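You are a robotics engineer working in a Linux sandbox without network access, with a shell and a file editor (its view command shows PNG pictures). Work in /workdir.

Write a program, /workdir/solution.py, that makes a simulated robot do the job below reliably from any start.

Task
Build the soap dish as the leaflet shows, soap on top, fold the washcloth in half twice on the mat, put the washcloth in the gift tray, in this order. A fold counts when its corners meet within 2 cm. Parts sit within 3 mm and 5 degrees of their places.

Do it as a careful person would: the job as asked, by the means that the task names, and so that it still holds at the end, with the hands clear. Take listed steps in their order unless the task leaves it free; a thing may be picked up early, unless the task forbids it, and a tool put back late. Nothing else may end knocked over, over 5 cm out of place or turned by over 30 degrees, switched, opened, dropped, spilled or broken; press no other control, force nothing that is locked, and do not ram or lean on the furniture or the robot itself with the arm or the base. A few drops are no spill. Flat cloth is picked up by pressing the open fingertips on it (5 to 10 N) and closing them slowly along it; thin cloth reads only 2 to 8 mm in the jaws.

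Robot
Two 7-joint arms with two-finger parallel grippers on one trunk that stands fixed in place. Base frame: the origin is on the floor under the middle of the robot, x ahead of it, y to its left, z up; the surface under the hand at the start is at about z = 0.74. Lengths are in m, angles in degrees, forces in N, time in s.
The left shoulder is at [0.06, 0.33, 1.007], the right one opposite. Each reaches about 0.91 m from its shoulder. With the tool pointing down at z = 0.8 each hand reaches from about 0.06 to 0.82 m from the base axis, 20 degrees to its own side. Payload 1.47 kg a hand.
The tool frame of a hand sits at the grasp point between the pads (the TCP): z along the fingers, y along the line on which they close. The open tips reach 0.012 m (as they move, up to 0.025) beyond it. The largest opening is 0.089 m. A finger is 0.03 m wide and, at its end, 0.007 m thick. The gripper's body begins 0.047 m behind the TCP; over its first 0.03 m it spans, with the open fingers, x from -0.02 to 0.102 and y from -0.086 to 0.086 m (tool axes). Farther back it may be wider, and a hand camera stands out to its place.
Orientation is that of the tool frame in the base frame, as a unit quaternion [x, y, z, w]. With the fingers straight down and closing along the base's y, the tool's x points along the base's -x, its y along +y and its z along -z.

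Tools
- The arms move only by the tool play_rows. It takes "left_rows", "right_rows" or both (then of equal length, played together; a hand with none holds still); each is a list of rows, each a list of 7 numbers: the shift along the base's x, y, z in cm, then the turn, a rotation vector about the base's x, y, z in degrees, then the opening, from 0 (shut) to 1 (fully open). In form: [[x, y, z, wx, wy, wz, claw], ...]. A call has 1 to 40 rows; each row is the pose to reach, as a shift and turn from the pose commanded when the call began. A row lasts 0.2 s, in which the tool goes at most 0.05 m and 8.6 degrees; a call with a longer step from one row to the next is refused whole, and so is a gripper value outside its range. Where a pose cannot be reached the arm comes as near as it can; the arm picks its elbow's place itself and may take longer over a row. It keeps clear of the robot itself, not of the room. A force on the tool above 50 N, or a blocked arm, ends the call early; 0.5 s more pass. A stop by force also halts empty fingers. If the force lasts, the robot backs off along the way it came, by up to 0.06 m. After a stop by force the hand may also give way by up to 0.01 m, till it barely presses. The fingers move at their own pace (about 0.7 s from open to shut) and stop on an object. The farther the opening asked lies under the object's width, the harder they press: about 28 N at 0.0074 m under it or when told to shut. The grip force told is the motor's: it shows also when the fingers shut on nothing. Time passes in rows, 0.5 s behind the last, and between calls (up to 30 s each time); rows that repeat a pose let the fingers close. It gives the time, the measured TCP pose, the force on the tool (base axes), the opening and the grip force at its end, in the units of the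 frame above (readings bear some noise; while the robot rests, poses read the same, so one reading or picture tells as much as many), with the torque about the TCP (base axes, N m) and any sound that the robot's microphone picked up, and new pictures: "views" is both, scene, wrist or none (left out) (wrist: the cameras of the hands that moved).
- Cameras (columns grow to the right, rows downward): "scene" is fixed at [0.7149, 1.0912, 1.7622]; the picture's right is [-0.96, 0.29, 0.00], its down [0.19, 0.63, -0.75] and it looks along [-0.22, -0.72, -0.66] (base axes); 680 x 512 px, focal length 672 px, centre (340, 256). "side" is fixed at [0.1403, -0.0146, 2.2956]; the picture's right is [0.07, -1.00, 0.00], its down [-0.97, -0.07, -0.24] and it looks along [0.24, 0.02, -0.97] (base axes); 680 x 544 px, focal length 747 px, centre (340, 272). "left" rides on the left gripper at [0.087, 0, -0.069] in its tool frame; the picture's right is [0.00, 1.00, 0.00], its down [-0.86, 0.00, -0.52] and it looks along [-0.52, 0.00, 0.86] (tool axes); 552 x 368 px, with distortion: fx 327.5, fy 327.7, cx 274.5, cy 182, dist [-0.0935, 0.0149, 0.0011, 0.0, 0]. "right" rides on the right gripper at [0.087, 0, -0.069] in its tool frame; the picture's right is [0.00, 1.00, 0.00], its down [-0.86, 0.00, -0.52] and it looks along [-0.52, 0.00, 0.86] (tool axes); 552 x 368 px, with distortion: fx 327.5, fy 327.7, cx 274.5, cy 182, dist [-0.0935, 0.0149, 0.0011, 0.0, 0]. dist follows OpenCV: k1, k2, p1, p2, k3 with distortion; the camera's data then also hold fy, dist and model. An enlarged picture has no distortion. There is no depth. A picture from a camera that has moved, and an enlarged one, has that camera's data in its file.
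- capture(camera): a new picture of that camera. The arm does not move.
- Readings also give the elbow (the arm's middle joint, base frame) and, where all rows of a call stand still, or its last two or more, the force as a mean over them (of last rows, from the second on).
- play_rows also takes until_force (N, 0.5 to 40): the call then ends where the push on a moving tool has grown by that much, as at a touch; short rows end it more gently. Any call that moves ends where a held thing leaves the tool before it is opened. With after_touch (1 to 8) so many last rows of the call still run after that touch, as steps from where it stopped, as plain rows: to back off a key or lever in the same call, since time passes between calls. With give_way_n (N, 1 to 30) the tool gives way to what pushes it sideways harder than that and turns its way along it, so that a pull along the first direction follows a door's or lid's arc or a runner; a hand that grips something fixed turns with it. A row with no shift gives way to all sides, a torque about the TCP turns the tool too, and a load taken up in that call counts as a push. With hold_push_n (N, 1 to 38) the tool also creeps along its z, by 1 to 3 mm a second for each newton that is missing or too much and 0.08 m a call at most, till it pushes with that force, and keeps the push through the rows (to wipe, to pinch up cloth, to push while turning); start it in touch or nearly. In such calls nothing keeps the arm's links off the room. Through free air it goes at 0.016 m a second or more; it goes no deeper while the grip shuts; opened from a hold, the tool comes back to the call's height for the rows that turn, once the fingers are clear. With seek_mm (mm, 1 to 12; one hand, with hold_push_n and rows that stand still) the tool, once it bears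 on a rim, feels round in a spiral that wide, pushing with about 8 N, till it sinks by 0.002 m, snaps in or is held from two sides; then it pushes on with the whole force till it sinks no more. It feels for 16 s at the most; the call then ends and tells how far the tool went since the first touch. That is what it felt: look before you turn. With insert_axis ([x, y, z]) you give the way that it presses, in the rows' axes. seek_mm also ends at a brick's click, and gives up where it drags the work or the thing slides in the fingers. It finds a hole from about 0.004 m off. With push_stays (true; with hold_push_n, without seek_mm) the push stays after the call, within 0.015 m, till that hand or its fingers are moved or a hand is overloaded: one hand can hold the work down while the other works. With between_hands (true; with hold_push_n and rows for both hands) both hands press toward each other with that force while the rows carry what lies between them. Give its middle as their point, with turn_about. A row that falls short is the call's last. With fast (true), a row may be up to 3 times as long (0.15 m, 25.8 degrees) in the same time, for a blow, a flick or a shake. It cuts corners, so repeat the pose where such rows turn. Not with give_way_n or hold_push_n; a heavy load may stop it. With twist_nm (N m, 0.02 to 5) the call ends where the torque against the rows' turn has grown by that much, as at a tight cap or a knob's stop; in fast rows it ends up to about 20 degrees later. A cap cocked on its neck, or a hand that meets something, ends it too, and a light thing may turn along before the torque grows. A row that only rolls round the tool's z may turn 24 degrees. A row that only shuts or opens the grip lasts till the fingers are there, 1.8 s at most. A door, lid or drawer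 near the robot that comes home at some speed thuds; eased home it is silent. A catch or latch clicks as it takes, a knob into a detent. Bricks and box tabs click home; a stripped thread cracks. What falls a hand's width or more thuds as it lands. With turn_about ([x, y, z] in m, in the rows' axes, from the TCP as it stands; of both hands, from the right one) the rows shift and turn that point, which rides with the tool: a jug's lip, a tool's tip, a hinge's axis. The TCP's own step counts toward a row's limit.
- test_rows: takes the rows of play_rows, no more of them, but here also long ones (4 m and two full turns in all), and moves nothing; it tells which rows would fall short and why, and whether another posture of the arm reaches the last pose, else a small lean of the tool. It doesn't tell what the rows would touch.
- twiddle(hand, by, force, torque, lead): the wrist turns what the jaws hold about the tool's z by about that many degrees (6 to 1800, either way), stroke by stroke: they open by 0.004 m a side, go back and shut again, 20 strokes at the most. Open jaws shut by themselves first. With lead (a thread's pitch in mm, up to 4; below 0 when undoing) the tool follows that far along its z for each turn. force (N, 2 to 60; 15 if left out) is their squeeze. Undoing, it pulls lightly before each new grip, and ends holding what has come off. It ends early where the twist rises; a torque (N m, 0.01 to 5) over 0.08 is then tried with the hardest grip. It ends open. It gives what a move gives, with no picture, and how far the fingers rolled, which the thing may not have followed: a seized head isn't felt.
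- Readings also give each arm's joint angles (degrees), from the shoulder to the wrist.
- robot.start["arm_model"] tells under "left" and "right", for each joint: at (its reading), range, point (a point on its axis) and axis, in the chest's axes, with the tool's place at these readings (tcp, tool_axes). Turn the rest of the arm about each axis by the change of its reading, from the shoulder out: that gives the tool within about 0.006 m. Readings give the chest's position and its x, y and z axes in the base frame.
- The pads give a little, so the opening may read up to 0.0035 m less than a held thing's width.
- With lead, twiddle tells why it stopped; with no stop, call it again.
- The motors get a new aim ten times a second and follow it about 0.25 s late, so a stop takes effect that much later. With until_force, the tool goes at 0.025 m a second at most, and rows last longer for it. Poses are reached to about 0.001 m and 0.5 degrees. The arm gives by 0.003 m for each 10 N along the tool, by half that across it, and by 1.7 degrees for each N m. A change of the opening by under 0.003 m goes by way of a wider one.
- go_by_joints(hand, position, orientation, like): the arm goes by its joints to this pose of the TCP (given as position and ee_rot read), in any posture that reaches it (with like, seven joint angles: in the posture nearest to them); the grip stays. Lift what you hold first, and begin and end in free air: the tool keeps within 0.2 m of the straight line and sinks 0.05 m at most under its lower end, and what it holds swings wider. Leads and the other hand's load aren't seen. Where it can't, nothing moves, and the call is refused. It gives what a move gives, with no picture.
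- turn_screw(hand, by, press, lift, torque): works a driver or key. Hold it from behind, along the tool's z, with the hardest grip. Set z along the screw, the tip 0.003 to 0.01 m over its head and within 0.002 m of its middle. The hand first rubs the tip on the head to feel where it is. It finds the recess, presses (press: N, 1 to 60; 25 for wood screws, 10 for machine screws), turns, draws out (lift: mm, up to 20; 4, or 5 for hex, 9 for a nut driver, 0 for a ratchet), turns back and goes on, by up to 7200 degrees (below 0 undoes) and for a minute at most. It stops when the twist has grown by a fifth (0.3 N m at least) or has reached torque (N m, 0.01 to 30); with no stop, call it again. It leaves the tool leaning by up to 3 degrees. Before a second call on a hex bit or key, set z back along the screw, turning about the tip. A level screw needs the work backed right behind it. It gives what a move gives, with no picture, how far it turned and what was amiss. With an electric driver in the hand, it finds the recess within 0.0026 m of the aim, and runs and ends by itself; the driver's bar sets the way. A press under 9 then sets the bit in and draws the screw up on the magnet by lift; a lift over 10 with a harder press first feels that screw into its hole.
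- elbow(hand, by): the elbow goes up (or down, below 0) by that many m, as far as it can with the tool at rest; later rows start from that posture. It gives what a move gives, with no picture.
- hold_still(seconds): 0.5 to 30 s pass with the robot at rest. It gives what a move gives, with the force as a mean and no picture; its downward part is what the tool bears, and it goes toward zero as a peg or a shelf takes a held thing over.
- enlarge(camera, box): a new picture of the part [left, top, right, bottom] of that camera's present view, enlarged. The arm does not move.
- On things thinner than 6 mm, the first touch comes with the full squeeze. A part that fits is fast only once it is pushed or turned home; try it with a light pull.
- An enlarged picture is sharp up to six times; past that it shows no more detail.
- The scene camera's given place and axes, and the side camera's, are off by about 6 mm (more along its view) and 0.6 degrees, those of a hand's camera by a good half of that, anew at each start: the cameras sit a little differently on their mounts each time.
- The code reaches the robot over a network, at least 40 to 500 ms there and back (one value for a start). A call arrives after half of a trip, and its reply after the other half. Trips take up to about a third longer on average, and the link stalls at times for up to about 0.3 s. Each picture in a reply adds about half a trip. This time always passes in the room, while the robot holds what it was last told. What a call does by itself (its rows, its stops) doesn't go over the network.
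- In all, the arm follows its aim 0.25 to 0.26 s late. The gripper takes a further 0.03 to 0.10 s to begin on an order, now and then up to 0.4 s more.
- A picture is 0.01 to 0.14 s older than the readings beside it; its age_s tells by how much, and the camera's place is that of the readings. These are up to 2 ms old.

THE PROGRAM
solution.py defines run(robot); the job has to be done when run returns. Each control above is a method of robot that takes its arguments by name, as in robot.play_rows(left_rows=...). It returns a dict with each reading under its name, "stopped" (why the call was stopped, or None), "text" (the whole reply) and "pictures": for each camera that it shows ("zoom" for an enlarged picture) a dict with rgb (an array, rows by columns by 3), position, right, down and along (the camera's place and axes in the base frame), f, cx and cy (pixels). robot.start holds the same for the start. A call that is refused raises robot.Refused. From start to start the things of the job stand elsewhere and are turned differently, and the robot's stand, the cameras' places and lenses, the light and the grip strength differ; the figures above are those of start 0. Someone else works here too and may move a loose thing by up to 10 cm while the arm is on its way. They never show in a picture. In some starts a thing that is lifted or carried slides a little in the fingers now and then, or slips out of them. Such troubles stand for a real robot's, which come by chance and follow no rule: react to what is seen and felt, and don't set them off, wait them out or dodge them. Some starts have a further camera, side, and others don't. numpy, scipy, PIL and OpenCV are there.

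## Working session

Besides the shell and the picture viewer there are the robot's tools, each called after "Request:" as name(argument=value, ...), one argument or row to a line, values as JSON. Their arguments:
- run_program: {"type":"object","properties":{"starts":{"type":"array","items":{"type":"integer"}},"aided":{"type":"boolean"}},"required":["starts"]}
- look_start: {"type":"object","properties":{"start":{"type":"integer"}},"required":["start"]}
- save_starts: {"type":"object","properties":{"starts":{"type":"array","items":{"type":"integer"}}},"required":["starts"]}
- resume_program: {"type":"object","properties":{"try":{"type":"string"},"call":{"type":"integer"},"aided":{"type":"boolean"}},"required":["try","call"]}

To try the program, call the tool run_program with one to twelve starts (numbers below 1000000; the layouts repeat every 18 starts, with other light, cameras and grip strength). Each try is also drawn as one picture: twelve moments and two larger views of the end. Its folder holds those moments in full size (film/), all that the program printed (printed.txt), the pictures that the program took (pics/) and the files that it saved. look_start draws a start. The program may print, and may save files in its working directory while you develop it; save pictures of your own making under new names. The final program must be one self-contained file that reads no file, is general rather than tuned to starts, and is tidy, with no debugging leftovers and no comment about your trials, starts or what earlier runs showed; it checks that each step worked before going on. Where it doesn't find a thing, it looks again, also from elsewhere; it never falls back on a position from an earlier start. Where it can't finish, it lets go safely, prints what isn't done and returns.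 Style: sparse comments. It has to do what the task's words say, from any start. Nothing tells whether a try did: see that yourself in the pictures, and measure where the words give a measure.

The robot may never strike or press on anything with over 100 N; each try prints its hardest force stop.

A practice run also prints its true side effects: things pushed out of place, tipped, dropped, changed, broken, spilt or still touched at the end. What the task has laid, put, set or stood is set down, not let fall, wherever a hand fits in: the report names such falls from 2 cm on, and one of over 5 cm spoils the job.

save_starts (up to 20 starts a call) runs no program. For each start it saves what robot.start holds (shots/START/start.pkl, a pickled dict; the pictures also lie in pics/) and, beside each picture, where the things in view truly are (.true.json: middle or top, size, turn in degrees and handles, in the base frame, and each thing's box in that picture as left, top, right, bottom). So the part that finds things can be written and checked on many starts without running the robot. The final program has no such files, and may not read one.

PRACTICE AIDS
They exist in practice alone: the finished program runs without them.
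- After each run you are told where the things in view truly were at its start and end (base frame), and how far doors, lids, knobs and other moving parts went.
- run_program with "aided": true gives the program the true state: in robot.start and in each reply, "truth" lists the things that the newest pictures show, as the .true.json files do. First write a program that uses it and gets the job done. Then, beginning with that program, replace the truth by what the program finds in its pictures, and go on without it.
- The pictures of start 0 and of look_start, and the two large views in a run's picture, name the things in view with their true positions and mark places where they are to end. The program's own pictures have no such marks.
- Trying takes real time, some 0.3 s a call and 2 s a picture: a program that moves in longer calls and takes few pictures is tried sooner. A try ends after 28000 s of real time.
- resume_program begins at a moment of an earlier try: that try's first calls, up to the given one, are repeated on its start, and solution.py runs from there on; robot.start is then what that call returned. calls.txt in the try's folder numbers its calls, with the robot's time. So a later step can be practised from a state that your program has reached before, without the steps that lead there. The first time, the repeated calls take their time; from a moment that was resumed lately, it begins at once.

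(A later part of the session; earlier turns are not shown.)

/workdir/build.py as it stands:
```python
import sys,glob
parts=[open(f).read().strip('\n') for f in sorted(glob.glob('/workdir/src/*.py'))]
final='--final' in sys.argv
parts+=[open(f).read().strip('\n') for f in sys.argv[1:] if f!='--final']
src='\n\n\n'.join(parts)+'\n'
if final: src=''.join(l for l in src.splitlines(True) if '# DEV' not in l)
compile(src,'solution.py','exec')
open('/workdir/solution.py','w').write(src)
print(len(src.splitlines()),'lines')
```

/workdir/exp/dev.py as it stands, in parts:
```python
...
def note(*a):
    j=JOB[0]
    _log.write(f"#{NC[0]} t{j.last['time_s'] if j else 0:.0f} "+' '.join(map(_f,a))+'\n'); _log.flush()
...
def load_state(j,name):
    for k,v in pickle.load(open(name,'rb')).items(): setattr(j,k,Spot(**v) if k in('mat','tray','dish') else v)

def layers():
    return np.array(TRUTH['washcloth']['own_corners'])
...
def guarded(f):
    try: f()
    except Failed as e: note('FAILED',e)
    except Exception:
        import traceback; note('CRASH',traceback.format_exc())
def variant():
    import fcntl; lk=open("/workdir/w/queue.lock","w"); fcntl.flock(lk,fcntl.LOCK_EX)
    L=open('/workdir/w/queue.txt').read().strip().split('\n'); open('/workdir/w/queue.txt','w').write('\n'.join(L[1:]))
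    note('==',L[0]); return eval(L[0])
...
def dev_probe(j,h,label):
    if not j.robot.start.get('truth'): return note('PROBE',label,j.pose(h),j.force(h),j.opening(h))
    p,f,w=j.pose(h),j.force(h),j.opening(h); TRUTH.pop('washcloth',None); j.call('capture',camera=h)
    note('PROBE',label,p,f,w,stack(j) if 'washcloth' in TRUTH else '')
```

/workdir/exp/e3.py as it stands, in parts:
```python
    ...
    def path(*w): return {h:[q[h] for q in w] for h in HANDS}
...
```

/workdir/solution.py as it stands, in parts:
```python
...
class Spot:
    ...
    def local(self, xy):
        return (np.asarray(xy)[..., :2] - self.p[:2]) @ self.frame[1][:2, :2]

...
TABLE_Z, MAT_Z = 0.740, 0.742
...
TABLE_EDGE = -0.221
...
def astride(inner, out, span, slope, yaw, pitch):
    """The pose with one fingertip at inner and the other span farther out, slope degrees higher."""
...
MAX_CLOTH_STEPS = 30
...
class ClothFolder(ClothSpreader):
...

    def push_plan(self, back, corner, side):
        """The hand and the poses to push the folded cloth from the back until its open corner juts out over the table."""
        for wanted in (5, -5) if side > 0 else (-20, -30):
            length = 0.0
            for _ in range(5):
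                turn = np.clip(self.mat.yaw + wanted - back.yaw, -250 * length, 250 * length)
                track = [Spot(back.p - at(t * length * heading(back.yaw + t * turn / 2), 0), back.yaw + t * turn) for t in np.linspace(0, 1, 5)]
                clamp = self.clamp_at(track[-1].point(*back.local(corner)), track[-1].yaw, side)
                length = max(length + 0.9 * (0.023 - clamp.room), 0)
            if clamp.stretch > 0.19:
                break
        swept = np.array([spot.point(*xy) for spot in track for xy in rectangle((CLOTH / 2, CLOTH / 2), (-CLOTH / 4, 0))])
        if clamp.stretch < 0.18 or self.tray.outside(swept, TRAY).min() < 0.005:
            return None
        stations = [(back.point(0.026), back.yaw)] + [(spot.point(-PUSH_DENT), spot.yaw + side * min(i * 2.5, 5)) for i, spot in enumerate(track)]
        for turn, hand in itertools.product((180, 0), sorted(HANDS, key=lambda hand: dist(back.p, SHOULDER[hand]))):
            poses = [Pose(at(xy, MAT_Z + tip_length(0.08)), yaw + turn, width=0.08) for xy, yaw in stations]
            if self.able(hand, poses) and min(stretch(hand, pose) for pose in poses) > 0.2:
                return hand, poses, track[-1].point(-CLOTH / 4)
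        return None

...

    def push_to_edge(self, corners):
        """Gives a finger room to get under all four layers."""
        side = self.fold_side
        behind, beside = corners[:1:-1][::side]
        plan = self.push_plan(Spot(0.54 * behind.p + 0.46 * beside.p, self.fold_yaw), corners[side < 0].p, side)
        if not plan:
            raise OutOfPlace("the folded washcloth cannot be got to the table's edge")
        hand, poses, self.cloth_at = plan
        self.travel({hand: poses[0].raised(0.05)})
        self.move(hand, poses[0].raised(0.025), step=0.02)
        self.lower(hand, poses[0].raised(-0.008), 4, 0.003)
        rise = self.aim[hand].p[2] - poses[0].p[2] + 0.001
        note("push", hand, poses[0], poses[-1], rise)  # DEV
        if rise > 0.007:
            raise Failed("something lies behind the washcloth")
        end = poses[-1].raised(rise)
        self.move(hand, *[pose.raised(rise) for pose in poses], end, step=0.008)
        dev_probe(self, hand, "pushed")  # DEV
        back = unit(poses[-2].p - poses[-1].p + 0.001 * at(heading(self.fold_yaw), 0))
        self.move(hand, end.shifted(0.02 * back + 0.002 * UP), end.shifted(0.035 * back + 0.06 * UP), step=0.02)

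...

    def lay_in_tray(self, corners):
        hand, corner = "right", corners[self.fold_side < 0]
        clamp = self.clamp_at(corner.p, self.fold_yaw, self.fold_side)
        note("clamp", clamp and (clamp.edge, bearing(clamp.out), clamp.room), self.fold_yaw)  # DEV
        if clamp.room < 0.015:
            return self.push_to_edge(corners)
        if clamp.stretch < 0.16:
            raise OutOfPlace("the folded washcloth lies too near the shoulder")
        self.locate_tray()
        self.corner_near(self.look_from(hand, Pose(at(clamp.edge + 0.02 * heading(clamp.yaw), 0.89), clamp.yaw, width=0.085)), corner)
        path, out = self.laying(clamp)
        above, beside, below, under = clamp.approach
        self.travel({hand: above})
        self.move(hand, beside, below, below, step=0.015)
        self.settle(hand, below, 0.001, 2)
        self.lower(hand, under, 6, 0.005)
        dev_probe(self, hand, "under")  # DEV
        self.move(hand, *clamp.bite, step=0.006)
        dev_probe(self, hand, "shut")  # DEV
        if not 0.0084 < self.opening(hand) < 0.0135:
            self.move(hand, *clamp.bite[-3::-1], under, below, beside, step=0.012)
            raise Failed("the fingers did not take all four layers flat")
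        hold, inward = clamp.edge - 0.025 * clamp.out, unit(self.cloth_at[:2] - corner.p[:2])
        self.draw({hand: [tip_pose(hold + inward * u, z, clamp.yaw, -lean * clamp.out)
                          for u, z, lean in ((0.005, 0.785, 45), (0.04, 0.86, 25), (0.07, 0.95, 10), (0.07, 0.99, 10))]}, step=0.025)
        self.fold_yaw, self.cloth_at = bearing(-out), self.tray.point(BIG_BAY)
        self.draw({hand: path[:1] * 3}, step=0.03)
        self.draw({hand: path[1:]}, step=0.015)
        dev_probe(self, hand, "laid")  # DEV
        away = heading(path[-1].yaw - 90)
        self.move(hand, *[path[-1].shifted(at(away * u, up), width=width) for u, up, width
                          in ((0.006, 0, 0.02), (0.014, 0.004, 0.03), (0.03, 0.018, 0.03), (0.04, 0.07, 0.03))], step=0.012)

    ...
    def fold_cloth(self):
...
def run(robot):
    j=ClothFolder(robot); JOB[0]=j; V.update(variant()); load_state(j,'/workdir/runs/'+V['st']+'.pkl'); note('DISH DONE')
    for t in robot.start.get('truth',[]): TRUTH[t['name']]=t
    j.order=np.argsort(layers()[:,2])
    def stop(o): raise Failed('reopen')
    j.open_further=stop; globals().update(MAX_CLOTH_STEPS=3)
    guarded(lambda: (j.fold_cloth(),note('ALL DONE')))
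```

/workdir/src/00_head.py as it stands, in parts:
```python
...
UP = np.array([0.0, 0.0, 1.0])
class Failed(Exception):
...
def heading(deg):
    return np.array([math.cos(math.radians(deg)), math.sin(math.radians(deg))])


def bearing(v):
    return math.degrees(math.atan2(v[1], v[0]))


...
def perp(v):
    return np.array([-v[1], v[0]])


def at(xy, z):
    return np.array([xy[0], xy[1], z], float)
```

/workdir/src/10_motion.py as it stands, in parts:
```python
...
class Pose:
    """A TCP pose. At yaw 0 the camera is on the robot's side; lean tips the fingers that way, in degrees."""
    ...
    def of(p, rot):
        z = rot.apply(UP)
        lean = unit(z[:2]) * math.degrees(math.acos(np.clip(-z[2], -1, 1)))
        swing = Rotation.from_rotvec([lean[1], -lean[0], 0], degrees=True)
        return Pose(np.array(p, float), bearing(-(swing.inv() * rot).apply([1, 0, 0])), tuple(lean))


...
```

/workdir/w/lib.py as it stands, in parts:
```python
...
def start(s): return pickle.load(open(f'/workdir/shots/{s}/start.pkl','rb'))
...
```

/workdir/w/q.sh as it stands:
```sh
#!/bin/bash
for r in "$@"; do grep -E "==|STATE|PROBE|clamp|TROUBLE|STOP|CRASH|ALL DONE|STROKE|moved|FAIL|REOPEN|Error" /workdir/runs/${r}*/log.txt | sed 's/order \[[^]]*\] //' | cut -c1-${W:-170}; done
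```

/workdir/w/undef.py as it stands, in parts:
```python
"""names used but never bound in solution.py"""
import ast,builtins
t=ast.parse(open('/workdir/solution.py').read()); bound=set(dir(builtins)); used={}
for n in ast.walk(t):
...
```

View /workdir/w/a.png

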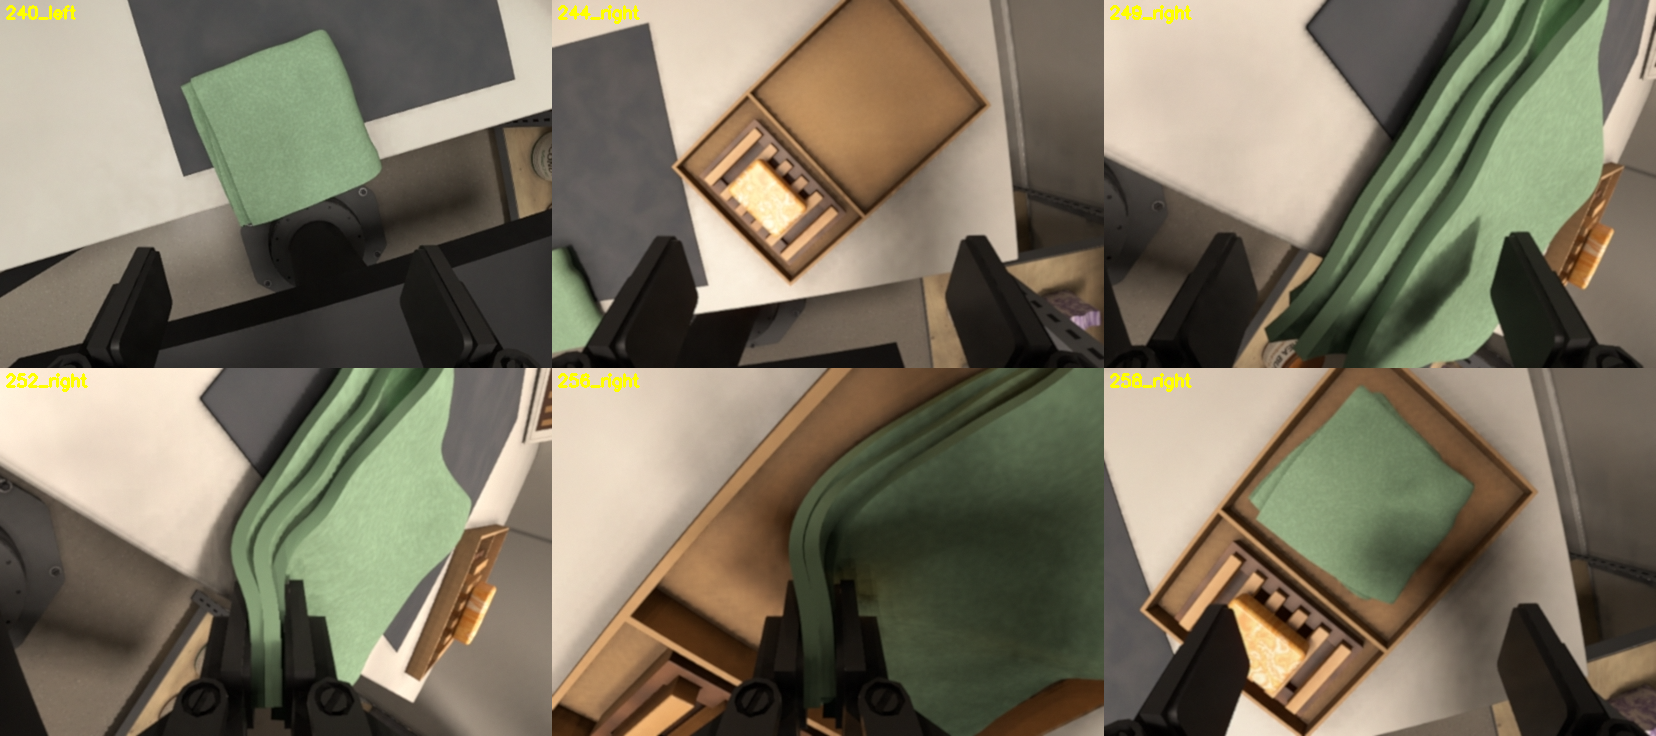

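```bash
cd /workdir && W=210 w/q.sh 052 053 054 060 061 062 063 064 | cut -c1-210
```

```text
#0 t393 == dict(st='051_start8/state189',probe=1)
#2 t396 STATE 2 True along [0, 10, 9, -2] across [0, -2, 3, 5] z [5, 12, 19, 29] xy 13 xyz 25
#13 t422 STATE 2 True along [0, 9, 9, -3] across [0, -5, -1, -3] z [3, 9, 17, 25] xy 13 xyz 22
#21 t436 FAILED the right arm does not get to [0.3  0.1  0.84]
#0 t393 == dict(st='051_start8/state189',probe=1,yaw=270)
#2 t396 STATE 2 True along [0, 10, 9, -2] across [0, -2, 3, 5] z [5, 12, 19, 29] xy 13 xyz 25
#11 t418 STATE 2 False along [0, 6, 4, -10] across [0, -8, -6, -4] z [-1, 8, 16, 24] xy 16 xyz 27
#11 t418 CRASH Traceback (most recent call last):
TypeError: 'NoneType' object is not subscriptable
#0 t393 == dict(st='051_start8/state189',probe=1,yaw=270)
#2 t396 STATE 2 True along [0, 10, 9, -2] across [0, -2, 3, 5] z [5, 12, 19, 29] xy 13 xyz 25
#13 t422 STATE 2 True along [0, 8, 6, -9] across [0, -8, -7, -9] z [-5, 4, 13, 23] xy 17 xyz 31
#26 t459 STATE 2 True along [0, 9, 4, -10] across [0, -6, -3, -4] z [7, 13, 20, 30] xy 18 xyz 25
#0 t393 == dict(st='051_start8/state189',g=dict(MAX_CLOTH_STEPS=4))
#2 t396 STATE 2 True along [0, 10, 9, -2] across [0, -2, 3, 5] z [5, 12, 19, 29] xy 13 xyz 25
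#2 t396 clamp [[0.3855 0.09397] 177.1 -0.09536] -2.923
#8 t409 PROBE pushed P<397.2,37.3,758.2 y-170.1 l0.1,0.0> [1.2 -0.6 1.6] 0.0797 along [0, 10, 10, -3] across [0, -9, -7, -9] z [-7, 1, 13, 21] xy 13
#10 t413 STATE 2 True along [0, 11, 11, -3] across [0, -8, -7, -10] z [-8, -1, 12, 20] xy 14 xyz 30
#10 t413 clamp [[0.275 0.07151] -175.3 0.01507] 4.662
#18 t429 PROBE under P<307.5,73.7,758.4 y-85.6 l44.8,3.4> [-0.5 0.6 0.6] 0.0847 along [0, 11, 11, -3] across [0, -8, -7, -10] z [-8, -1, 12, 20] xy 14
#20 t433 PROBE shut P<278.9,72.4,768.6 y-85.6 l45.1,3.7> [1.3 -1.4 5.5] 0.0104 along [0, 10, 5, -12] across [0, -9, -12, -16] z [18, 29, 37, 43] xy 23
#24 t448 PROBE laid P<569.8,-403.7,788.3 y-147.2 l0.0,0.0> [-0.5 -2.1 1.6] 0.01 along [0, 9, 2, -16] across [0, 2, 6, 6] z [38, 50, 59, 64] xy 25
#26 t453 STATE 2 True along [0, 9, 4, -12] across [0, -4, -6, -6] z [7, 14, 20, 30] xy 21 xyz 26
#26 t453 ALL DONE
#0 t393 == dict(st='051_start8/state189',skew=30)
#2 t396 STATE 2 True along [0, 10, 9, -2] across [0, -2, 3, 5] z [5, 12, 19, 29] xy 13 xyz 25
#2 t396 clamp [[0.3854 0.09389] 147 -0.1226] -2.982
#8 t409 PROBE pushed P<394.5,37.7,758.6 y-169.8 l0.1,-0.1> [2.6 1.1 2.3] 0.0797 along [0, 9, 10, -6] across [0, -12, -10, -12] z [-12, -4, 8, 17] xy 15
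#10 t412 STATE 2 True along [0, 11, 11, -4] across [0, -10, -9, -13] z [-13, -5, 7, 16] xy 15 xyz 32
#10 t412 clamp [[0.277 0.06932] 156.1 0.008898] 6.132
#17 t425 PROBE pushed P<383.9,39.5,757.9 y-169.6 l0.3,0.0> [1 0.3 1.2] 0.0798 along [0, 11, 10, -7] across [0, -14, -23, -31] z [-34, -33, -23, -17] xy 32
#19 t429 STATE 2 False along [0, 11, 10, -7] across [0, -14, -25, -33] z [-37, -39, -29, -25] xy 34 xyz 36
#19 t429 REOPEN 2 the washcloth does not have its due shape
#31 t462 STATE 0 False 
#31 t462 REOPEN 0 the washcloth does not have its due shape
#38 t475 STOP stopped in row 6 (left hand): the held thing left the tool; the commanded pose is now the measured one
#42 t484 FAILED the washcloth does not come out right
#0 t393 == dict(st='051_start8/state189',inset=.034)
#2 t396 STATE 2 True along [0, 10, 9, -2] across [0, -2, 3, 5] z [5, 12, 19, 29] xy 13 xyz 25
#2 t396 clamp [[0.3848 0.08191] 177 -0.09466] -2.982
#8 t409 PROBE pushed P<395.7,37.9,758.4 y-169.6 l0.1,-0.2> [0.8 -0.2 1.1] 0.0797 along [0, 9, 10, -5] across [0, -11, -10, -11] z [-10, -2, 10, 19] xy 14
#10 t413 STATE 2 True along [0, 11, 10, -4] across [0, -9, -8, -12] z [-11, -4, 9, 18] xy 15 xyz 32
#10 t413 clamp [[0.2733 0.05617] -175.8 0.01697] 4.199
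#19 t431 PROBE under P<306.2,58.1,758.1 y-85.7 l44.6,3.3> [-0.4 -0.9 -0.8] 0.0849 along [0, 11, 10, -4] across [0, -9, -8, -12] z [-11, -4, 9, 18] xy 15
#21 t435 PROBE shut P<277.3,57.2,768.4 y-85.9 l45.1,3.5> [1.1 -0.3 7.1] 0.0104 along [0, 8, 7, -8] across [0, -7, -6, -12] z [19, 31, 38, 43] xy 16
#25 t449 PROBE laid P<569.8,-403.6,787.9 y-147.0 l0.1,0.0> [-0.4 -2.3 1.9] 0.0101 along [0, 9, 5, -11] across [0, 4, 9, 11] z [38, 54, 59, 64] xy 21
#27 t454 STATE 2 True along [0, 8, 3, -13] across [0, -9, -10, -13] z [7, 13, 20, 29] xy 21 xyz 29
#27 t454 ALL DONE
#0 t393 == dict(st='051_start8/state189',lean=58,top=.004)
#2 t396 STATE 2 True along [0, 10, 9, -2] across [0, -2, 3, 5] z [5, 12, 19, 29] xy 13 xyz 25
#2 t396 clamp [[0.3854 0.09389] 177 -0.09534] -2.982
#8 t409 PROBE pushed P<396.3,38.0,758.7 y-170.2 l-0.2,-0.1> [0.9 -0.2 1.3] 0.0797 along [0, 10, 9, -6] across [0, -10, -7, -10] z [-9, -1, 11, 20] xy 15
#10 t413 STATE 2 True along [0, 10, 10, -4] across [0, -9, -8, -12] z [-9, -2, 10, 19] xy 14 xyz 31
#10 t413 clamp [[0.2731 0.06812] -174.6 0.01682] 5.402
#20 t430 PROBE under P<255.0,67.3,782.6 y-84.6 l57.7,5.6> [0.2 -0.7 -0.7] 0.0847 along [0, 10, 10, -4] across [0, -9, -8, -12] z [-9, -2, 10, 19] xy 14
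#22 t431 PROBE shut P<255.6,66.7,781.7 y-84.6 l57.7,5.6> [-0.4 -0.7 -0.6] 0.0847 along [0, 10, 10, -4] across [0, -9, -8, -12] z [-9, -2, 10, 19] xy 14
#23 t433 TROUBLE the fingers did not take all four layers flat
#30 t445 STATE 2 True along [0, 10, 10, -3] across [0, -8, -7, -11] z [-10, -2, 10, 19] xy 13 xyz 31
#30 t445 clamp [[0.2726 0.06854] -174.8 0.01739] 5.231
#40 t462 PROBE under P<256.9,65.5,781.9 y-84.6 l57.7,5.4> [-1.1 1.3 0.1] 0.0848 along [0, 10, 10, -3] across [0, -8, -7, -11] z [-10, -2, 10, 19] xy 13
#42 t467 PROBE shut P<272.6,70.1,761.9 y-84.9 l58.5,5.2> [0.8 -2.2 7.5] 0.0126 along [0, 9, 5, -8] across [0, 0, -26, -32] z [1, 3, 22, 33] xy 36
#46 t481 PROBE laid P<567.5,-401.7,789.6 y-147.0 l0.1,0.0> [-0.3 1 0.4] 0.0086 along [0, 129, 125, 108] across [0, -40, -34, -35] z [7, 24, 56, 65] xy 135
#48 t486 STATE 2 False along [0, 130, 124, 105] across [0, -72, -75, -76] z [7, 7, 27, 37] xy 149 xyz 149
#48 t486 REOPEN 2 the washcloth does not have its due shape
#56 t515 FAILED the washcloth does not come out right
#0 t393 == dict(st='051_start8/state189',full=1,S=[((.045,.035),(.008,.004),2),((.045,.035),(.008,.004),2),((.045,.035),(-.008,0),2),((.045,.035),(.008,0),4),((.045,.035),(0,-.008),2),((.045,.035),(0,.008),2),(
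#2 t396 STATE 2 True along [0, 10, 9, -2] across [0, -2, 3, 5] z [5, 12, 19, 29] xy 13 xyz 25
#2 t396 clamp [[0.3855 0.09397] 177.1 -0.09536] -2.923
#9 t410 PROBE pushed P<397.1,37.3,758.9 y-169.7 l0.1,-0.2> [3.1 0.2 1.7] 0.0797 along [0, 9, 9, -4] across [0, -8, -5, -7] z [-7, 1, 13, 22] xy 13
#11 t414 STATE 2 True along [0, 10, 10, -3] across [0, -8, -6, -9] z [-8, 0, 12, 21] xy 13 xyz 31
#11 t414 clamp [[0.2766 0.07111] -175 0.01335] 5.027
#18 t426 PROBE pushed P<392.3,39.5,759.3 y-169.8 l0.1,-0.2> [1.3 -0.6 0.3] 0.0794 along [0, 11, 10, -5] across [0, -9, -8, -13] z [-11, -4, 8, 16] xy 16
#20 t430 STATE 2 True along [0, 10, 10, -5] across [0, -10, -11, -17] z [-13, -7, 5, 12] xy 17 xyz 30
#20 t430 clamp [[0.2747 0.06994] -172.9 0.01482] 7.14
#26 t441 PROBE pushed P<378.6,33.5,758.6 y-169.6 l0.2,-0.1> [0 0 0.3] 0.0797 along [0, 10, 9, -7] across [0, -13, -22, -32] z [-27, -34, -27, -28] xy 33
#28 t445 STATE 2 False along [0, 10, 9, -7] across [0, -13, -23, -33] z [-27, -34, -27, -28] xy 34 xyz 34
#28 t445 REOPEN 2 the washcloth does not have its due shape
#38 t472 FAILED the washcloth does not come out right
```

```bash
cd /workdir && cat > exp/r5.py <<'E'
V={}
@dataclass
class Clamp:
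    edge: np.ndarray
    out: np.ndarray
    room: float
    @property
    def yaw(self): return bearing(self.out) + 90
    def _pose(self, back, z, span=0.085, shift=0):
        L=V.get('lean',45); f=-perp(self.out)*JOB[0].fold_side
        lower = at(self.edge + self.out * (back-self.room)+f*shift, TABLE_Z + z)
        p=astride(lower - at(self.out*math.cos(math.radians(L)), -math.sin(math.radians(L))) * span, self.out, span, -L, self.yaw, 0)
        t=V.get('tilt',0)
        if t:
            R=Rotation.from_rotvec(np.cross(at(f,0),UP)*math.radians(t))
            p=replace(Pose.of(lower+R.apply(p.p-lower),R*Rotation.from_matrix(p.axes)),width=span)
        return p
    @property
    def approach(self): return [self._pose(0.05, 0.06), self._pose(0.05, -0.005), self._pose(0.03, -0.028), self._pose(0.003+V.get('tilt',0)*0, -0.024-V.get('tilt',0)*.0002)]
    @property
    def stretch(self): return stretch('right', self.approach[2])
    @property
    def bite(self):
        b=V.get('b',-0.005); top=V.get('top',0.008); S=V.get('S',0)
        return [self._pose(0.002, -0.005, 0.08), self._pose(-0.003, 0.008, 0.07)] + [self._pose(b, top, span, S*np.interp(span,[0.012,0.035],[1,0])) for span in (*np.linspace(0.06, 0, 10), 0)]
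def clamp_at(self, corner, yaw, side):
    edge = corner[:2] - side * V.get('inset',0.025) * perp(heading(yaw))
    out = heading(yaw + 180 - side*V.get('skew',0)); along, across = self.mat.local(self.mat.p[:2] - out)
    return Clamp(edge, out, (TABLE_EDGE - self.mat.local(edge)[0] - 0.015 * abs(across)) / along)
ClothFolder.clamp_at=clamp_at
import inspect,textwrap
def patch(name,*pairs):
    s=open('solution.py').read() if os.path.exists('solution.py') else open('/workdir/solution.py').read()
    i=s.index('    def '+name+'('); k=s.index('\n    def ',i+10); s=textwrap.dedent(s[i:k])
    for a,b in pairs:
        assert a in s,(name,a); s=s.replace(a,b)
    g={}; exec(s,globals(),g); setattr(ClothFolder,name,g[name])
import os
patch('push_plan',('(5, -5) if side','(V.get("turn",5),) if side'),('0.023 - clamp.room','V.get("room",.023) - clamp.room'))
patch('lay_in_tray',('clamp.room < 0.015','clamp.room < 0.006'),('0.0084 <','0.007 <'),('dev_probe(self, hand, "under")','0'),('dev_probe(self, hand, "laid")','0'))
patch('push_to_edge',('dev_probe(self, hand, "pushed")','0'))
def run(robot):
    j=ClothFolder(robot); JOB[0]=j; V.update(variant()); load_state(j,'/workdir/runs/'+V['st']+'.pkl'); note('DISH DONE')
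    for t in robot.start.get('truth',[]): TRUTH[t['name']]=t
    j.order=np.argsort(layers()[:,2])
    def stop(o): raise Failed('reopen')
    j.open_further=stop; globals().update(MAX_CLOTH_STEPS=3)
    guarded(lambda: (j.fold_cloth(),note('ALL DONE')))
E
cat > w/queue.txt <<'E'
dict(st='051_start8/state189',top=.022,b=-.01)
dict(st='051_start8/state189',top=.035,b=-.018)
dict(st='051_start8/state189',tilt=18)
E
python3 build.py exp/dev.py exp/r5.py && python3 w/undef.py; sed -n 1,181p src/10_motion.py; cat src/00_head.py
```

```text
2175 lines
undefined {}
self attrs set()
unused ['build_dish', 'save_state'] ['T0']
# ---------------------------------------------------------------- motion

def tip_length(width):
    """How far the fingertips reach beyond the TCP at this opening."""
    return math.sqrt(0.055 ** 2 - (width / 2 - 0.0082) ** 2) - 0.030


@dataclass
class Pose:
    """A TCP pose. At yaw 0 the camera is on the robot's side; lean tips the fingers that way, in degrees."""
    p: np.ndarray
    yaw: float
    lean: tuple = (0.0, 0.0)
    width: float = None

    @property
    def rot(self):
        swing = Rotation.from_rotvec([self.lean[1], -self.lean[0], 0], degrees=True)
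        return swing * Rotation.from_euler("z", self.yaw, degrees=True) * TOOL_DOWN

    @property
    def axes(self):
        return self.rot.as_matrix()

    def shifted(self, d, **changes):
        return replace(self, p=self.p + np.asarray(d, float), **changes)

    def raised(self, dz, **changes):
        return self.shifted(UP * dz, **changes)

    def level(self, z, **changes):
        return replace(self, p=at(self.p, z), **changes)

    @staticmethod
    def of(p, rot):
        z = rot.apply(UP)
        lean = unit(z[:2]) * math.degrees(math.acos(np.clip(-z[2], -1, 1)))
        swing = Rotation.from_rotvec([lean[1], -lean[0], 0], degrees=True)
        return Pose(np.array(p, float), bearing(-(swing.inv() * rot).apply([1, 0, 0])), tuple(lean))


def azimuth(hand, p):
    return bearing(np.asarray(p)[:2] - SHOULDER[hand][:2])


def wrist_turn(hand, pose):
    """0 to 360; the last joint's stops lie near both ends."""
    return (pose.yaw - azimuth(hand, pose.p)) % 360


def stretch(hand, pose):
    """Distance from shoulder to wrist; the arm is straight at 0.649."""
    z = pose.axes[:, 2]
    flange = pose.p - 0.247 * z - SHOULDER[hand]
    return float(np.linalg.norm(flange - 0.076 * unit(flange - z * (flange @ z))))


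def within_reach(hand, pose, toward=None, most=40):
    """The pose leaned outward (or along toward) just enough to be reached, with its fingertips in place."""
    out = unit(pose.p[:2] - SHOULDER[hand][:2])
    if toward is not None:
        out = unit(toward) * np.sign(np.dot(toward, out))
    tip = pose.p + 0.025 * pose.axes[:, 2]
    for angle in range(0, most + 1, 2):
        leaned = replace(pose, lean=tuple(np.add(pose.lean, out * angle)))
        leaned.p = tip - 0.025 * leaned.axes[:, 2]
        if stretch(hand, leaned) < 0.634:
            return leaned
    return None


class Arms:
    def __init__(self, robot):
        self.robot = robot
        self.last = robot.start
        self.width = {h: min(self.opening(h), MAX_OPEN) for h in HANDS}
        self.aim = {h: self.pose(h) for h in HANDS}

    def call(self, name, **args):
        reply = getattr(self.robot, name)(**args)
        if "left_position" in reply:
            self.last = reply
        return reply

    def pose(self, hand):
        pose = Pose.of(self.last[hand + "_position"], Rotation.from_quat(self.last[hand + "_ee_rot"]))
        return replace(pose, width=self.width[hand])

    def opening(self, hand):
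        return self.last[hand + "_grip_width"]

    def force(self, hand):
        return np.array(self.last.get(hand + "_mean force", self.last[hand + "_force"]))

    def _unwound(self, hand, poses):
        """The present aim and the given poses, with yaws that do not turn over the last joint's stops."""
        now = replace(self.aim[hand], width=self.width[hand])
        turn = 180 + SIDE[hand] * self.last[hand + "_joint angles"][6]
        offset = wrap(turn - wrist_turn(hand, now))
        path = [replace(now, yaw=turn - offset + azimuth(hand, now.p))]
        for pose in poses:
            step = wrap(pose.yaw - path[-1].yaw)
            turn = path[-1].yaw + step - azimuth(hand, pose.p) + offset
            if abs(step) > 25 and not 8 < turn < 352:
                step -= 360 * np.sign(turn - 180)
            path.append(replace(pose, yaw=path[-1].yaw + step,
                                width=path[-1].width if pose.width is None else pose.width))
        return path

    def _steps(self, paths, step, turn):
        """Cuts the paths into rows; hands that move together pass their waypoints together."""
        paths = {h: self._unwound(h, poses) for h, poses in paths.items()}
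        out = {h: [] for h in paths}
        for i in range(1, len(next(iter(paths.values())))):
            n = 1
            for path in paths.values():
                a, b = path[i - 1], path[i]
                angle = abs(b.yaw - a.yaw) + dist(a.lean, b.lean)
                n = max(n, math.ceil(np.linalg.norm(b.p - a.p) / step), math.ceil(angle / turn))
            for h, path in paths.items():
                a, b = path[i - 1], path[i]
                for t in np.arange(1, n + 1) / n:
                    out[h].append(Pose(a.p + t * (b.p - a.p), a.yaw + t * (b.yaw - a.yaw),
                                       tuple(np.add(a.lean, t * np.subtract(b.lean, a.lean))),
                                       a.width + t * (b.width - a.width)))
        return out

    def _rows(self, hand, poses):
        now = self.aim[hand]
        back = now.rot.inv()
        return [[*map(float, (q.p - now.p) * 100), *map(float, (q.rot * back).as_rotvec(degrees=True)),
                 float(np.clip(q.width / MAX_OPEN, 0, 1))] for q in poses]

    def play(self, steps, **options):
        count = len(next(iter(steps.values())))
        for part in np.array_split(np.arange(count), math.ceil(count / 40)):
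            rows = {h + "_rows": self._rows(h, [poses[i] for i in part]) for h, poses in steps.items()}
            reply = self.call("play_rows", **rows, **options)
            for h, poses in steps.items():
                self.aim[h] = poses[part[-1]]
                self.width[h] = self.aim[h].width
                if reply["stopped"] or "hold_push_n" in options or not self.arrived(h):
                    self.aim[h] = self.pose(h)
            if reply["stopped"]:
                break
        return reply

    def arrived(self, hand, goal=None, within=0.009):
        now, goal = self.pose(hand), goal or self.aim[hand]
        return np.linalg.norm(now.p - goal.p) < within and (now.rot * goal.rot.inv()).magnitude() < 6 * within

    def raise_elbow(self, hand):
        """Brings the elbow back up where it has swung to one side, sooner if that is outward."""
        pose = self.pose(hand)
        line = unit(pose.p - 0.247 * pose.axes[:, 2] - SHOULDER[hand])
        elbow, up = (unit(v - line * (v @ line)) for v in (self.last[hand + "_elbow"] - SHOULDER[hand], UP))
        outward = -SIDE[hand] * math.degrees(math.atan2(np.cross(up, elbow) @ line, elbow @ up))
        if not -25 < outward < 14:
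            self.call("elbow", hand=hand, by=0.15)
            note("elbow", hand, outward, self.last[hand + "_joint angles"])  # DEV

    def move(self, hand, *poses, **options):
        return self.move_all({hand: poses}, **options)

    def move_all(self, paths, step=0.04, turn=7.5, **options):
        return self.play(self._steps(paths, step, turn), **options)

    def grip(self, widths, rows=1, **options):
        return self.move_all({h: [replace(self.aim[h], width=w)] * rows for h, w in widths.items()}, **options)

    def settle(self, hand, goal, within=0.0004, tries=4):
        """Takes out the arm's play by small steps."""
        for _ in range(tries):
            now = self.pose(hand)
            if np.linalg.norm((goal.p - now.p) * [1, 1, 0.4]) < within and (goal.rot * now.rot.inv()).magnitude() < within * 15:
                break
            self.close_in(hand, goal)

    def close_in(self, hand, goal, **options):
        now, aim = self.pose(hand), self.aim[hand]
        return self.move(hand, Pose.of(aim.p + 0.85 * (goal.p - now.p), goal.rot * now.rot.inv() * aim.rot), **options)
"""Builds the slatted soap dish, folds the washcloth twice on the mat and lays it in the gift tray."""
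import itertools
import math
from dataclasses import dataclass, replace

import cv2
import numpy as np
from scipy import ndimage, optimize
from scipy.spatial.transform import Rotation

HANDS = ("left", "right")
SIDE = {"left": 1, "right": -1}
SHOULDER = {"left": np.array([0.06, 0.33, 1.007]), "right": np.array([0.06, -0.33, 1.007])}
MAX_OPEN = 0.089
TOOL_DOWN = Rotation.from_quat([0, 1, 0, 0])
UP = np.array([0.0, 0.0, 1.0])


class Failed(Exception):
    pass


class OutOfPlace(Failed):
    """The cloth has to be spread out anew."""


def unit(v):
    v = np.asarray(v, float)
    return v / (np.linalg.norm(v) + 1e-12)


def dist(a, b):
    return float(np.linalg.norm(np.asarray(a)[:2] - np.asarray(b)[:2]))


def heading(deg):
    return np.array([math.cos(math.radians(deg)), math.sin(math.radians(deg))])


def bearing(v):
    return math.degrees(math.atan2(v[1], v[0]))


def wrap(deg, period=360):
    return (deg + period / 2) % period - period / 2


def perp(v):
    return np.array([-v[1], v[0]])


def at(xy, z):
    return np.array([xy[0], xy[1], z], float)
```

Request:
resume_program(
  try="051_start8",
  call=189,
  aided=true,
)

```text
start 8: the program ran to its end; ended at 454 s after 23 calls; force stops 0; side effects: none; picture: runs/068_start8/film.png
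truly, at the start (base frame, m): slat middle [0.38, 0.064, 0.75], turned 48.0 degrees; slat middle [0.432, 0.218, 0.748], turned -141.0 degrees; slat middle [0.419, -0.098, 0.75], turned 96.0 degrees; slat middle [0.402, 0.439, 0.748], turned 94.0 degrees; slat middle [0.592, 0.0, 0.75], turned -85.0 degrees; slat middle [0.395, 0.137, 0.75], turned 78.0 degrees; orange soap middle [0.542, -0.467, 0.757], turned 25.0 degrees; washcloth middle [0.58, 0.342, 0.76], its own corners [[0.583, 0.341, 0.743], [0.632, 0.234, 0.743], [0.465, 0.377, 0.743], [0.625, 0.48, 0.744]], 34% lying open; mat top [0.512, -0.04, 0.742], turned 90.0 degrees; gift tray inside top [0.542, -0.467, 0.744], turned -147.0 degrees; soap dish middle [0.452, -0.328, 0.752], turned 33.0 degrees; gift tray middle [0.507, -0.413, 0.752], turned 33.0 degrees
truly, at the end (base frame, m): slat middle [0.437, -0.338, 0.761], turned 34.0 degrees; slat middle [0.481, -0.309, 0.761], turned -146.0 degrees; slat middle [0.394, -0.366, 0.761], turned 34.0 degrees; slat middle [0.502, -0.295, 0.761], turned 34.0 degrees; slat middle [0.416, -0.352, 0.761], turned -146.0 degrees; slat middle [0.459, -0.323, 0.761], turned 34.0 degrees; orange soap middle [0.449, -0.33, 0.783], turned 34.0 degrees; washcloth middle [0.54, -0.46, 0.756], its own corners [[0.57, -0.358, 0.754], [0.566, -0.362, 0.761], [0.551, -0.371, 0.77], [0.562, -0.364, 0.747]], 26% lying open; mat top [0.512, -0.04, 0.742], turned 90.0 degrees; gift tray inside top [0.542, -0.467, 0.744], turned -147.0 degrees; gift tray middle [0.507, -0.413, 0.752], turned 33.0 degrees; soap dish middle [0.448, -0.331, 0.752], turned 34.0 degrees
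```

Request:
resume_program(
  try="051_start8",
  call=189,
  aided=true,
)

```text
start 8: the program ran to its end; ended at 454 s after 23 calls; force stops 0; side effects: none; picture: runs/069_start8/film.png
truly, at the start (base frame, m): slat middle [0.38, 0.064, 0.75], turned 48.0 degrees; slat middle [0.432, 0.218, 0.748], turned -141.0 degrees; slat middle [0.419, -0.098, 0.75], turned 96.0 degrees; slat middle [0.402, 0.439, 0.748], turned 94.0 degrees; slat middle [0.592, 0.0, 0.75], turned -85.0 degrees; slat middle [0.395, 0.137, 0.75], turned 78.0 degrees; orange soap middle [0.542, -0.467, 0.757], turned 25.0 degrees; washcloth middle [0.58, 0.342, 0.76], its own corners [[0.583, 0.341, 0.743], [0.632, 0.234, 0.743], [0.465, 0.377, 0.743], [0.625, 0.48, 0.744]], 34% lying open; mat top [0.512, -0.04, 0.742], turned 90.0 degrees; gift tray inside top [0.542, -0.467, 0.744], turned -147.0 degrees; soap dish middle [0.452, -0.328, 0.752], turned 33.0 degrees; gift tray middle [0.507, -0.413, 0.752], turned 33.0 degrees
truly, at the end (base frame, m): slat middle [0.437, -0.338, 0.761], turned 34.0 degrees; slat middle [0.481, -0.309, 0.761], turned -146.0 degrees; slat middle [0.394, -0.366, 0.761], turned 34.0 degrees; slat middle [0.502, -0.295, 0.761], turned 34.0 degrees; slat middle [0.416, -0.352, 0.761], turned -146.0 degrees; slat middle [0.459, -0.323, 0.761], turned 34.0 degrees; orange soap middle [0.449, -0.33, 0.783], turned 34.0 degrees; washcloth middle [0.541, -0.459, 0.756], its own corners [[0.57, -0.356, 0.754], [0.566, -0.36, 0.76], [0.551, -0.369, 0.769], [0.564, -0.364, 0.747]], 26% lying open; mat top [0.512, -0.04, 0.742], turned 90.0 degrees; gift tray inside top [0.542, -0.467, 0.744], turned -147.0 degrees; gift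 tray middle [0.507, -0.413, 0.752], turned 33.0 degrees; soap dish middle [0.448, -0.331, 0.752], turned 34.0 degrees
```

Request:
resume_program(
  try="051_start8",
  call=189,
  aided=true,
)

```text
start 8: the program ran to its end; ended at 454 s after 23 calls; force stops 0; side effects: none; picture: runs/070_start8/film.png
truly, at the start (base frame, m): slat middle [0.38, 0.064, 0.75], turned 48.0 degrees; slat middle [0.432, 0.218, 0.748], turned -141.0 degrees; slat middle [0.419, -0.098, 0.75], turned 96.0 degrees; slat middle [0.402, 0.439, 0.748], turned 94.0 degrees; slat middle [0.592, 0.0, 0.75], turned -85.0 degrees; slat middle [0.395, 0.137, 0.75], turned 78.0 degrees; orange soap middle [0.542, -0.467, 0.757], turned 25.0 degrees; washcloth middle [0.58, 0.342, 0.76], its own corners [[0.583, 0.341, 0.743], [0.632, 0.234, 0.743], [0.465, 0.377, 0.743], [0.625, 0.48, 0.744]], 34% lying open; mat top [0.512, -0.04, 0.742], turned 90.0 degrees; gift tray inside top [0.542, -0.467, 0.744], turned -147.0 degrees; soap dish middle [0.452, -0.328, 0.752], turned 33.0 degrees; gift tray middle [0.507, -0.413, 0.752], turned 33.0 degrees
truly, at the end (base frame, m): slat middle [0.437, -0.338, 0.761], turned 34.0 degrees; slat middle [0.481, -0.309, 0.761], turned -146.0 degrees; slat middle [0.394, -0.366, 0.761], turned 34.0 degrees; slat middle [0.502, -0.295, 0.761], turned 34.0 degrees; slat middle [0.416, -0.352, 0.761], turned -146.0 degrees; slat middle [0.459, -0.323, 0.761], turned 34.0 degrees; orange soap middle [0.449, -0.33, 0.783], turned 34.0 degrees; washcloth middle [0.539, -0.453, 0.757], its own corners [[0.574, -0.353, 0.753], [0.572, -0.355, 0.76], [0.561, -0.36, 0.769], [0.568, -0.364, 0.747]], 26% lying open; mat top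 [0.512, -0.04, 0.742], turned 90.0 degrees; gift tray inside top [0.542, -0.467, 0.744], turned -147.0 degrees; gift tray middle [0.507, -0.413, 0.752], turned 33.0 degrees; soap dish middle [0.448, -0.331, 0.752], turned 34.0 degrees
```

```bash
cd /workdir; W=210 w/q.sh 068 069 070
```

```text
#0 t393 == dict(st='051_start8/state189',top=.022,b=-.01)
#2 t396 STATE 2 True along [0, 10, 9, -2] across [0, -2, 3, 5] z [5, 12, 19, 29] xy 13 xyz 25
#2 t396 clamp [[0.3853 0.0909] 177 -0.09517] -2.982
#9 t412 STATE 2 True along [0, 10, 10, -4] across [0, -8, -6, -9] z [-9, -1, 11, 20] xy 14 xyz 31
#9 t412 clamp [[0.2739 0.06774] -173.9 0.01585] 6.069
#18 t435 PROBE shut P<282.3,69.1,779.8 y-83.7 l44.8,4.9> [1 -0.1 1] 0.0094 along [0, 8, 4, -14] across [0, -4, -5, -10] z [32, 41, 46, 49] xy 23
#23 t453 STATE 2 True along [0, 10, 4, -13] across [0, -1, 0, 0] z [7, 14, 21, 30] xy 23 xyz 28
#23 t453 ALL DONE
#0 t393 == dict(st='051_start8/state189',top=.035,b=-.018)
#2 t396 STATE 2 True along [0, 10, 9, -2] across [0, -2, 3, 5] z [5, 12, 19, 29] xy 13 xyz 25
#2 t396 clamp [[0.3853 0.09097] 177.1 -0.09519] -2.923
#9 t412 STATE 2 True along [0, 11, 10, -4] across [0, -9, -7, -11] z [-8, -1, 11, 20] xy 15 xyz 30
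#9 t412 clamp [[0.2746 0.06807] -176.1 0.01572] 3.893
#18 t435 PROBE shut P<291.1,70.1,792.3 y-86.1 l44.9,3.1> [0.1 -1.2 0.2] 0.0095 along [0, 7, 3, -13] across [0, -6, -4, -8] z [45, 56, 59, 62] xy 21
#23 t453 STATE 2 True along [0, 9, 4, -14] across [0, -4, -2, -3] z [7, 14, 20, 29] xy 23 xyz 27
#23 t453 ALL DONE
#0 t393 == dict(st='051_start8/state189',tilt=18)
#2 t396 STATE 2 True along [0, 10, 9, -2] across [0, -2, 3, 5] z [5, 12, 19, 29] xy 13 xyz 25
#2 t396 clamp [[0.3853 0.0909] 177 -0.09517] -2.982
#9 t412 STATE 2 True along [0, 11, 11, -3] across [0, -9, -7, -10] z [-9, -2, 11, 19] xy 14 xyz 30
#9 t412 clamp [[0.2733 0.06914] -175.1 0.0167] 4.906
#18 t434 PROBE shut P<280.3,64.8,768.0 y-92.7 l44.8,18.0> [2.2 -1.5 7.9] 0.0107 along [0, 9, 7, -6] across [0, -7, -4, -13] z [24, 38, 42, 45] xy 16
#23 t453 STATE 2 True along [0, 10, 8, -4] across [0, -7, -6, -7] z [7, 13, 20, 29] xy 15 xyz 23
#23 t453 ALL DONE
```

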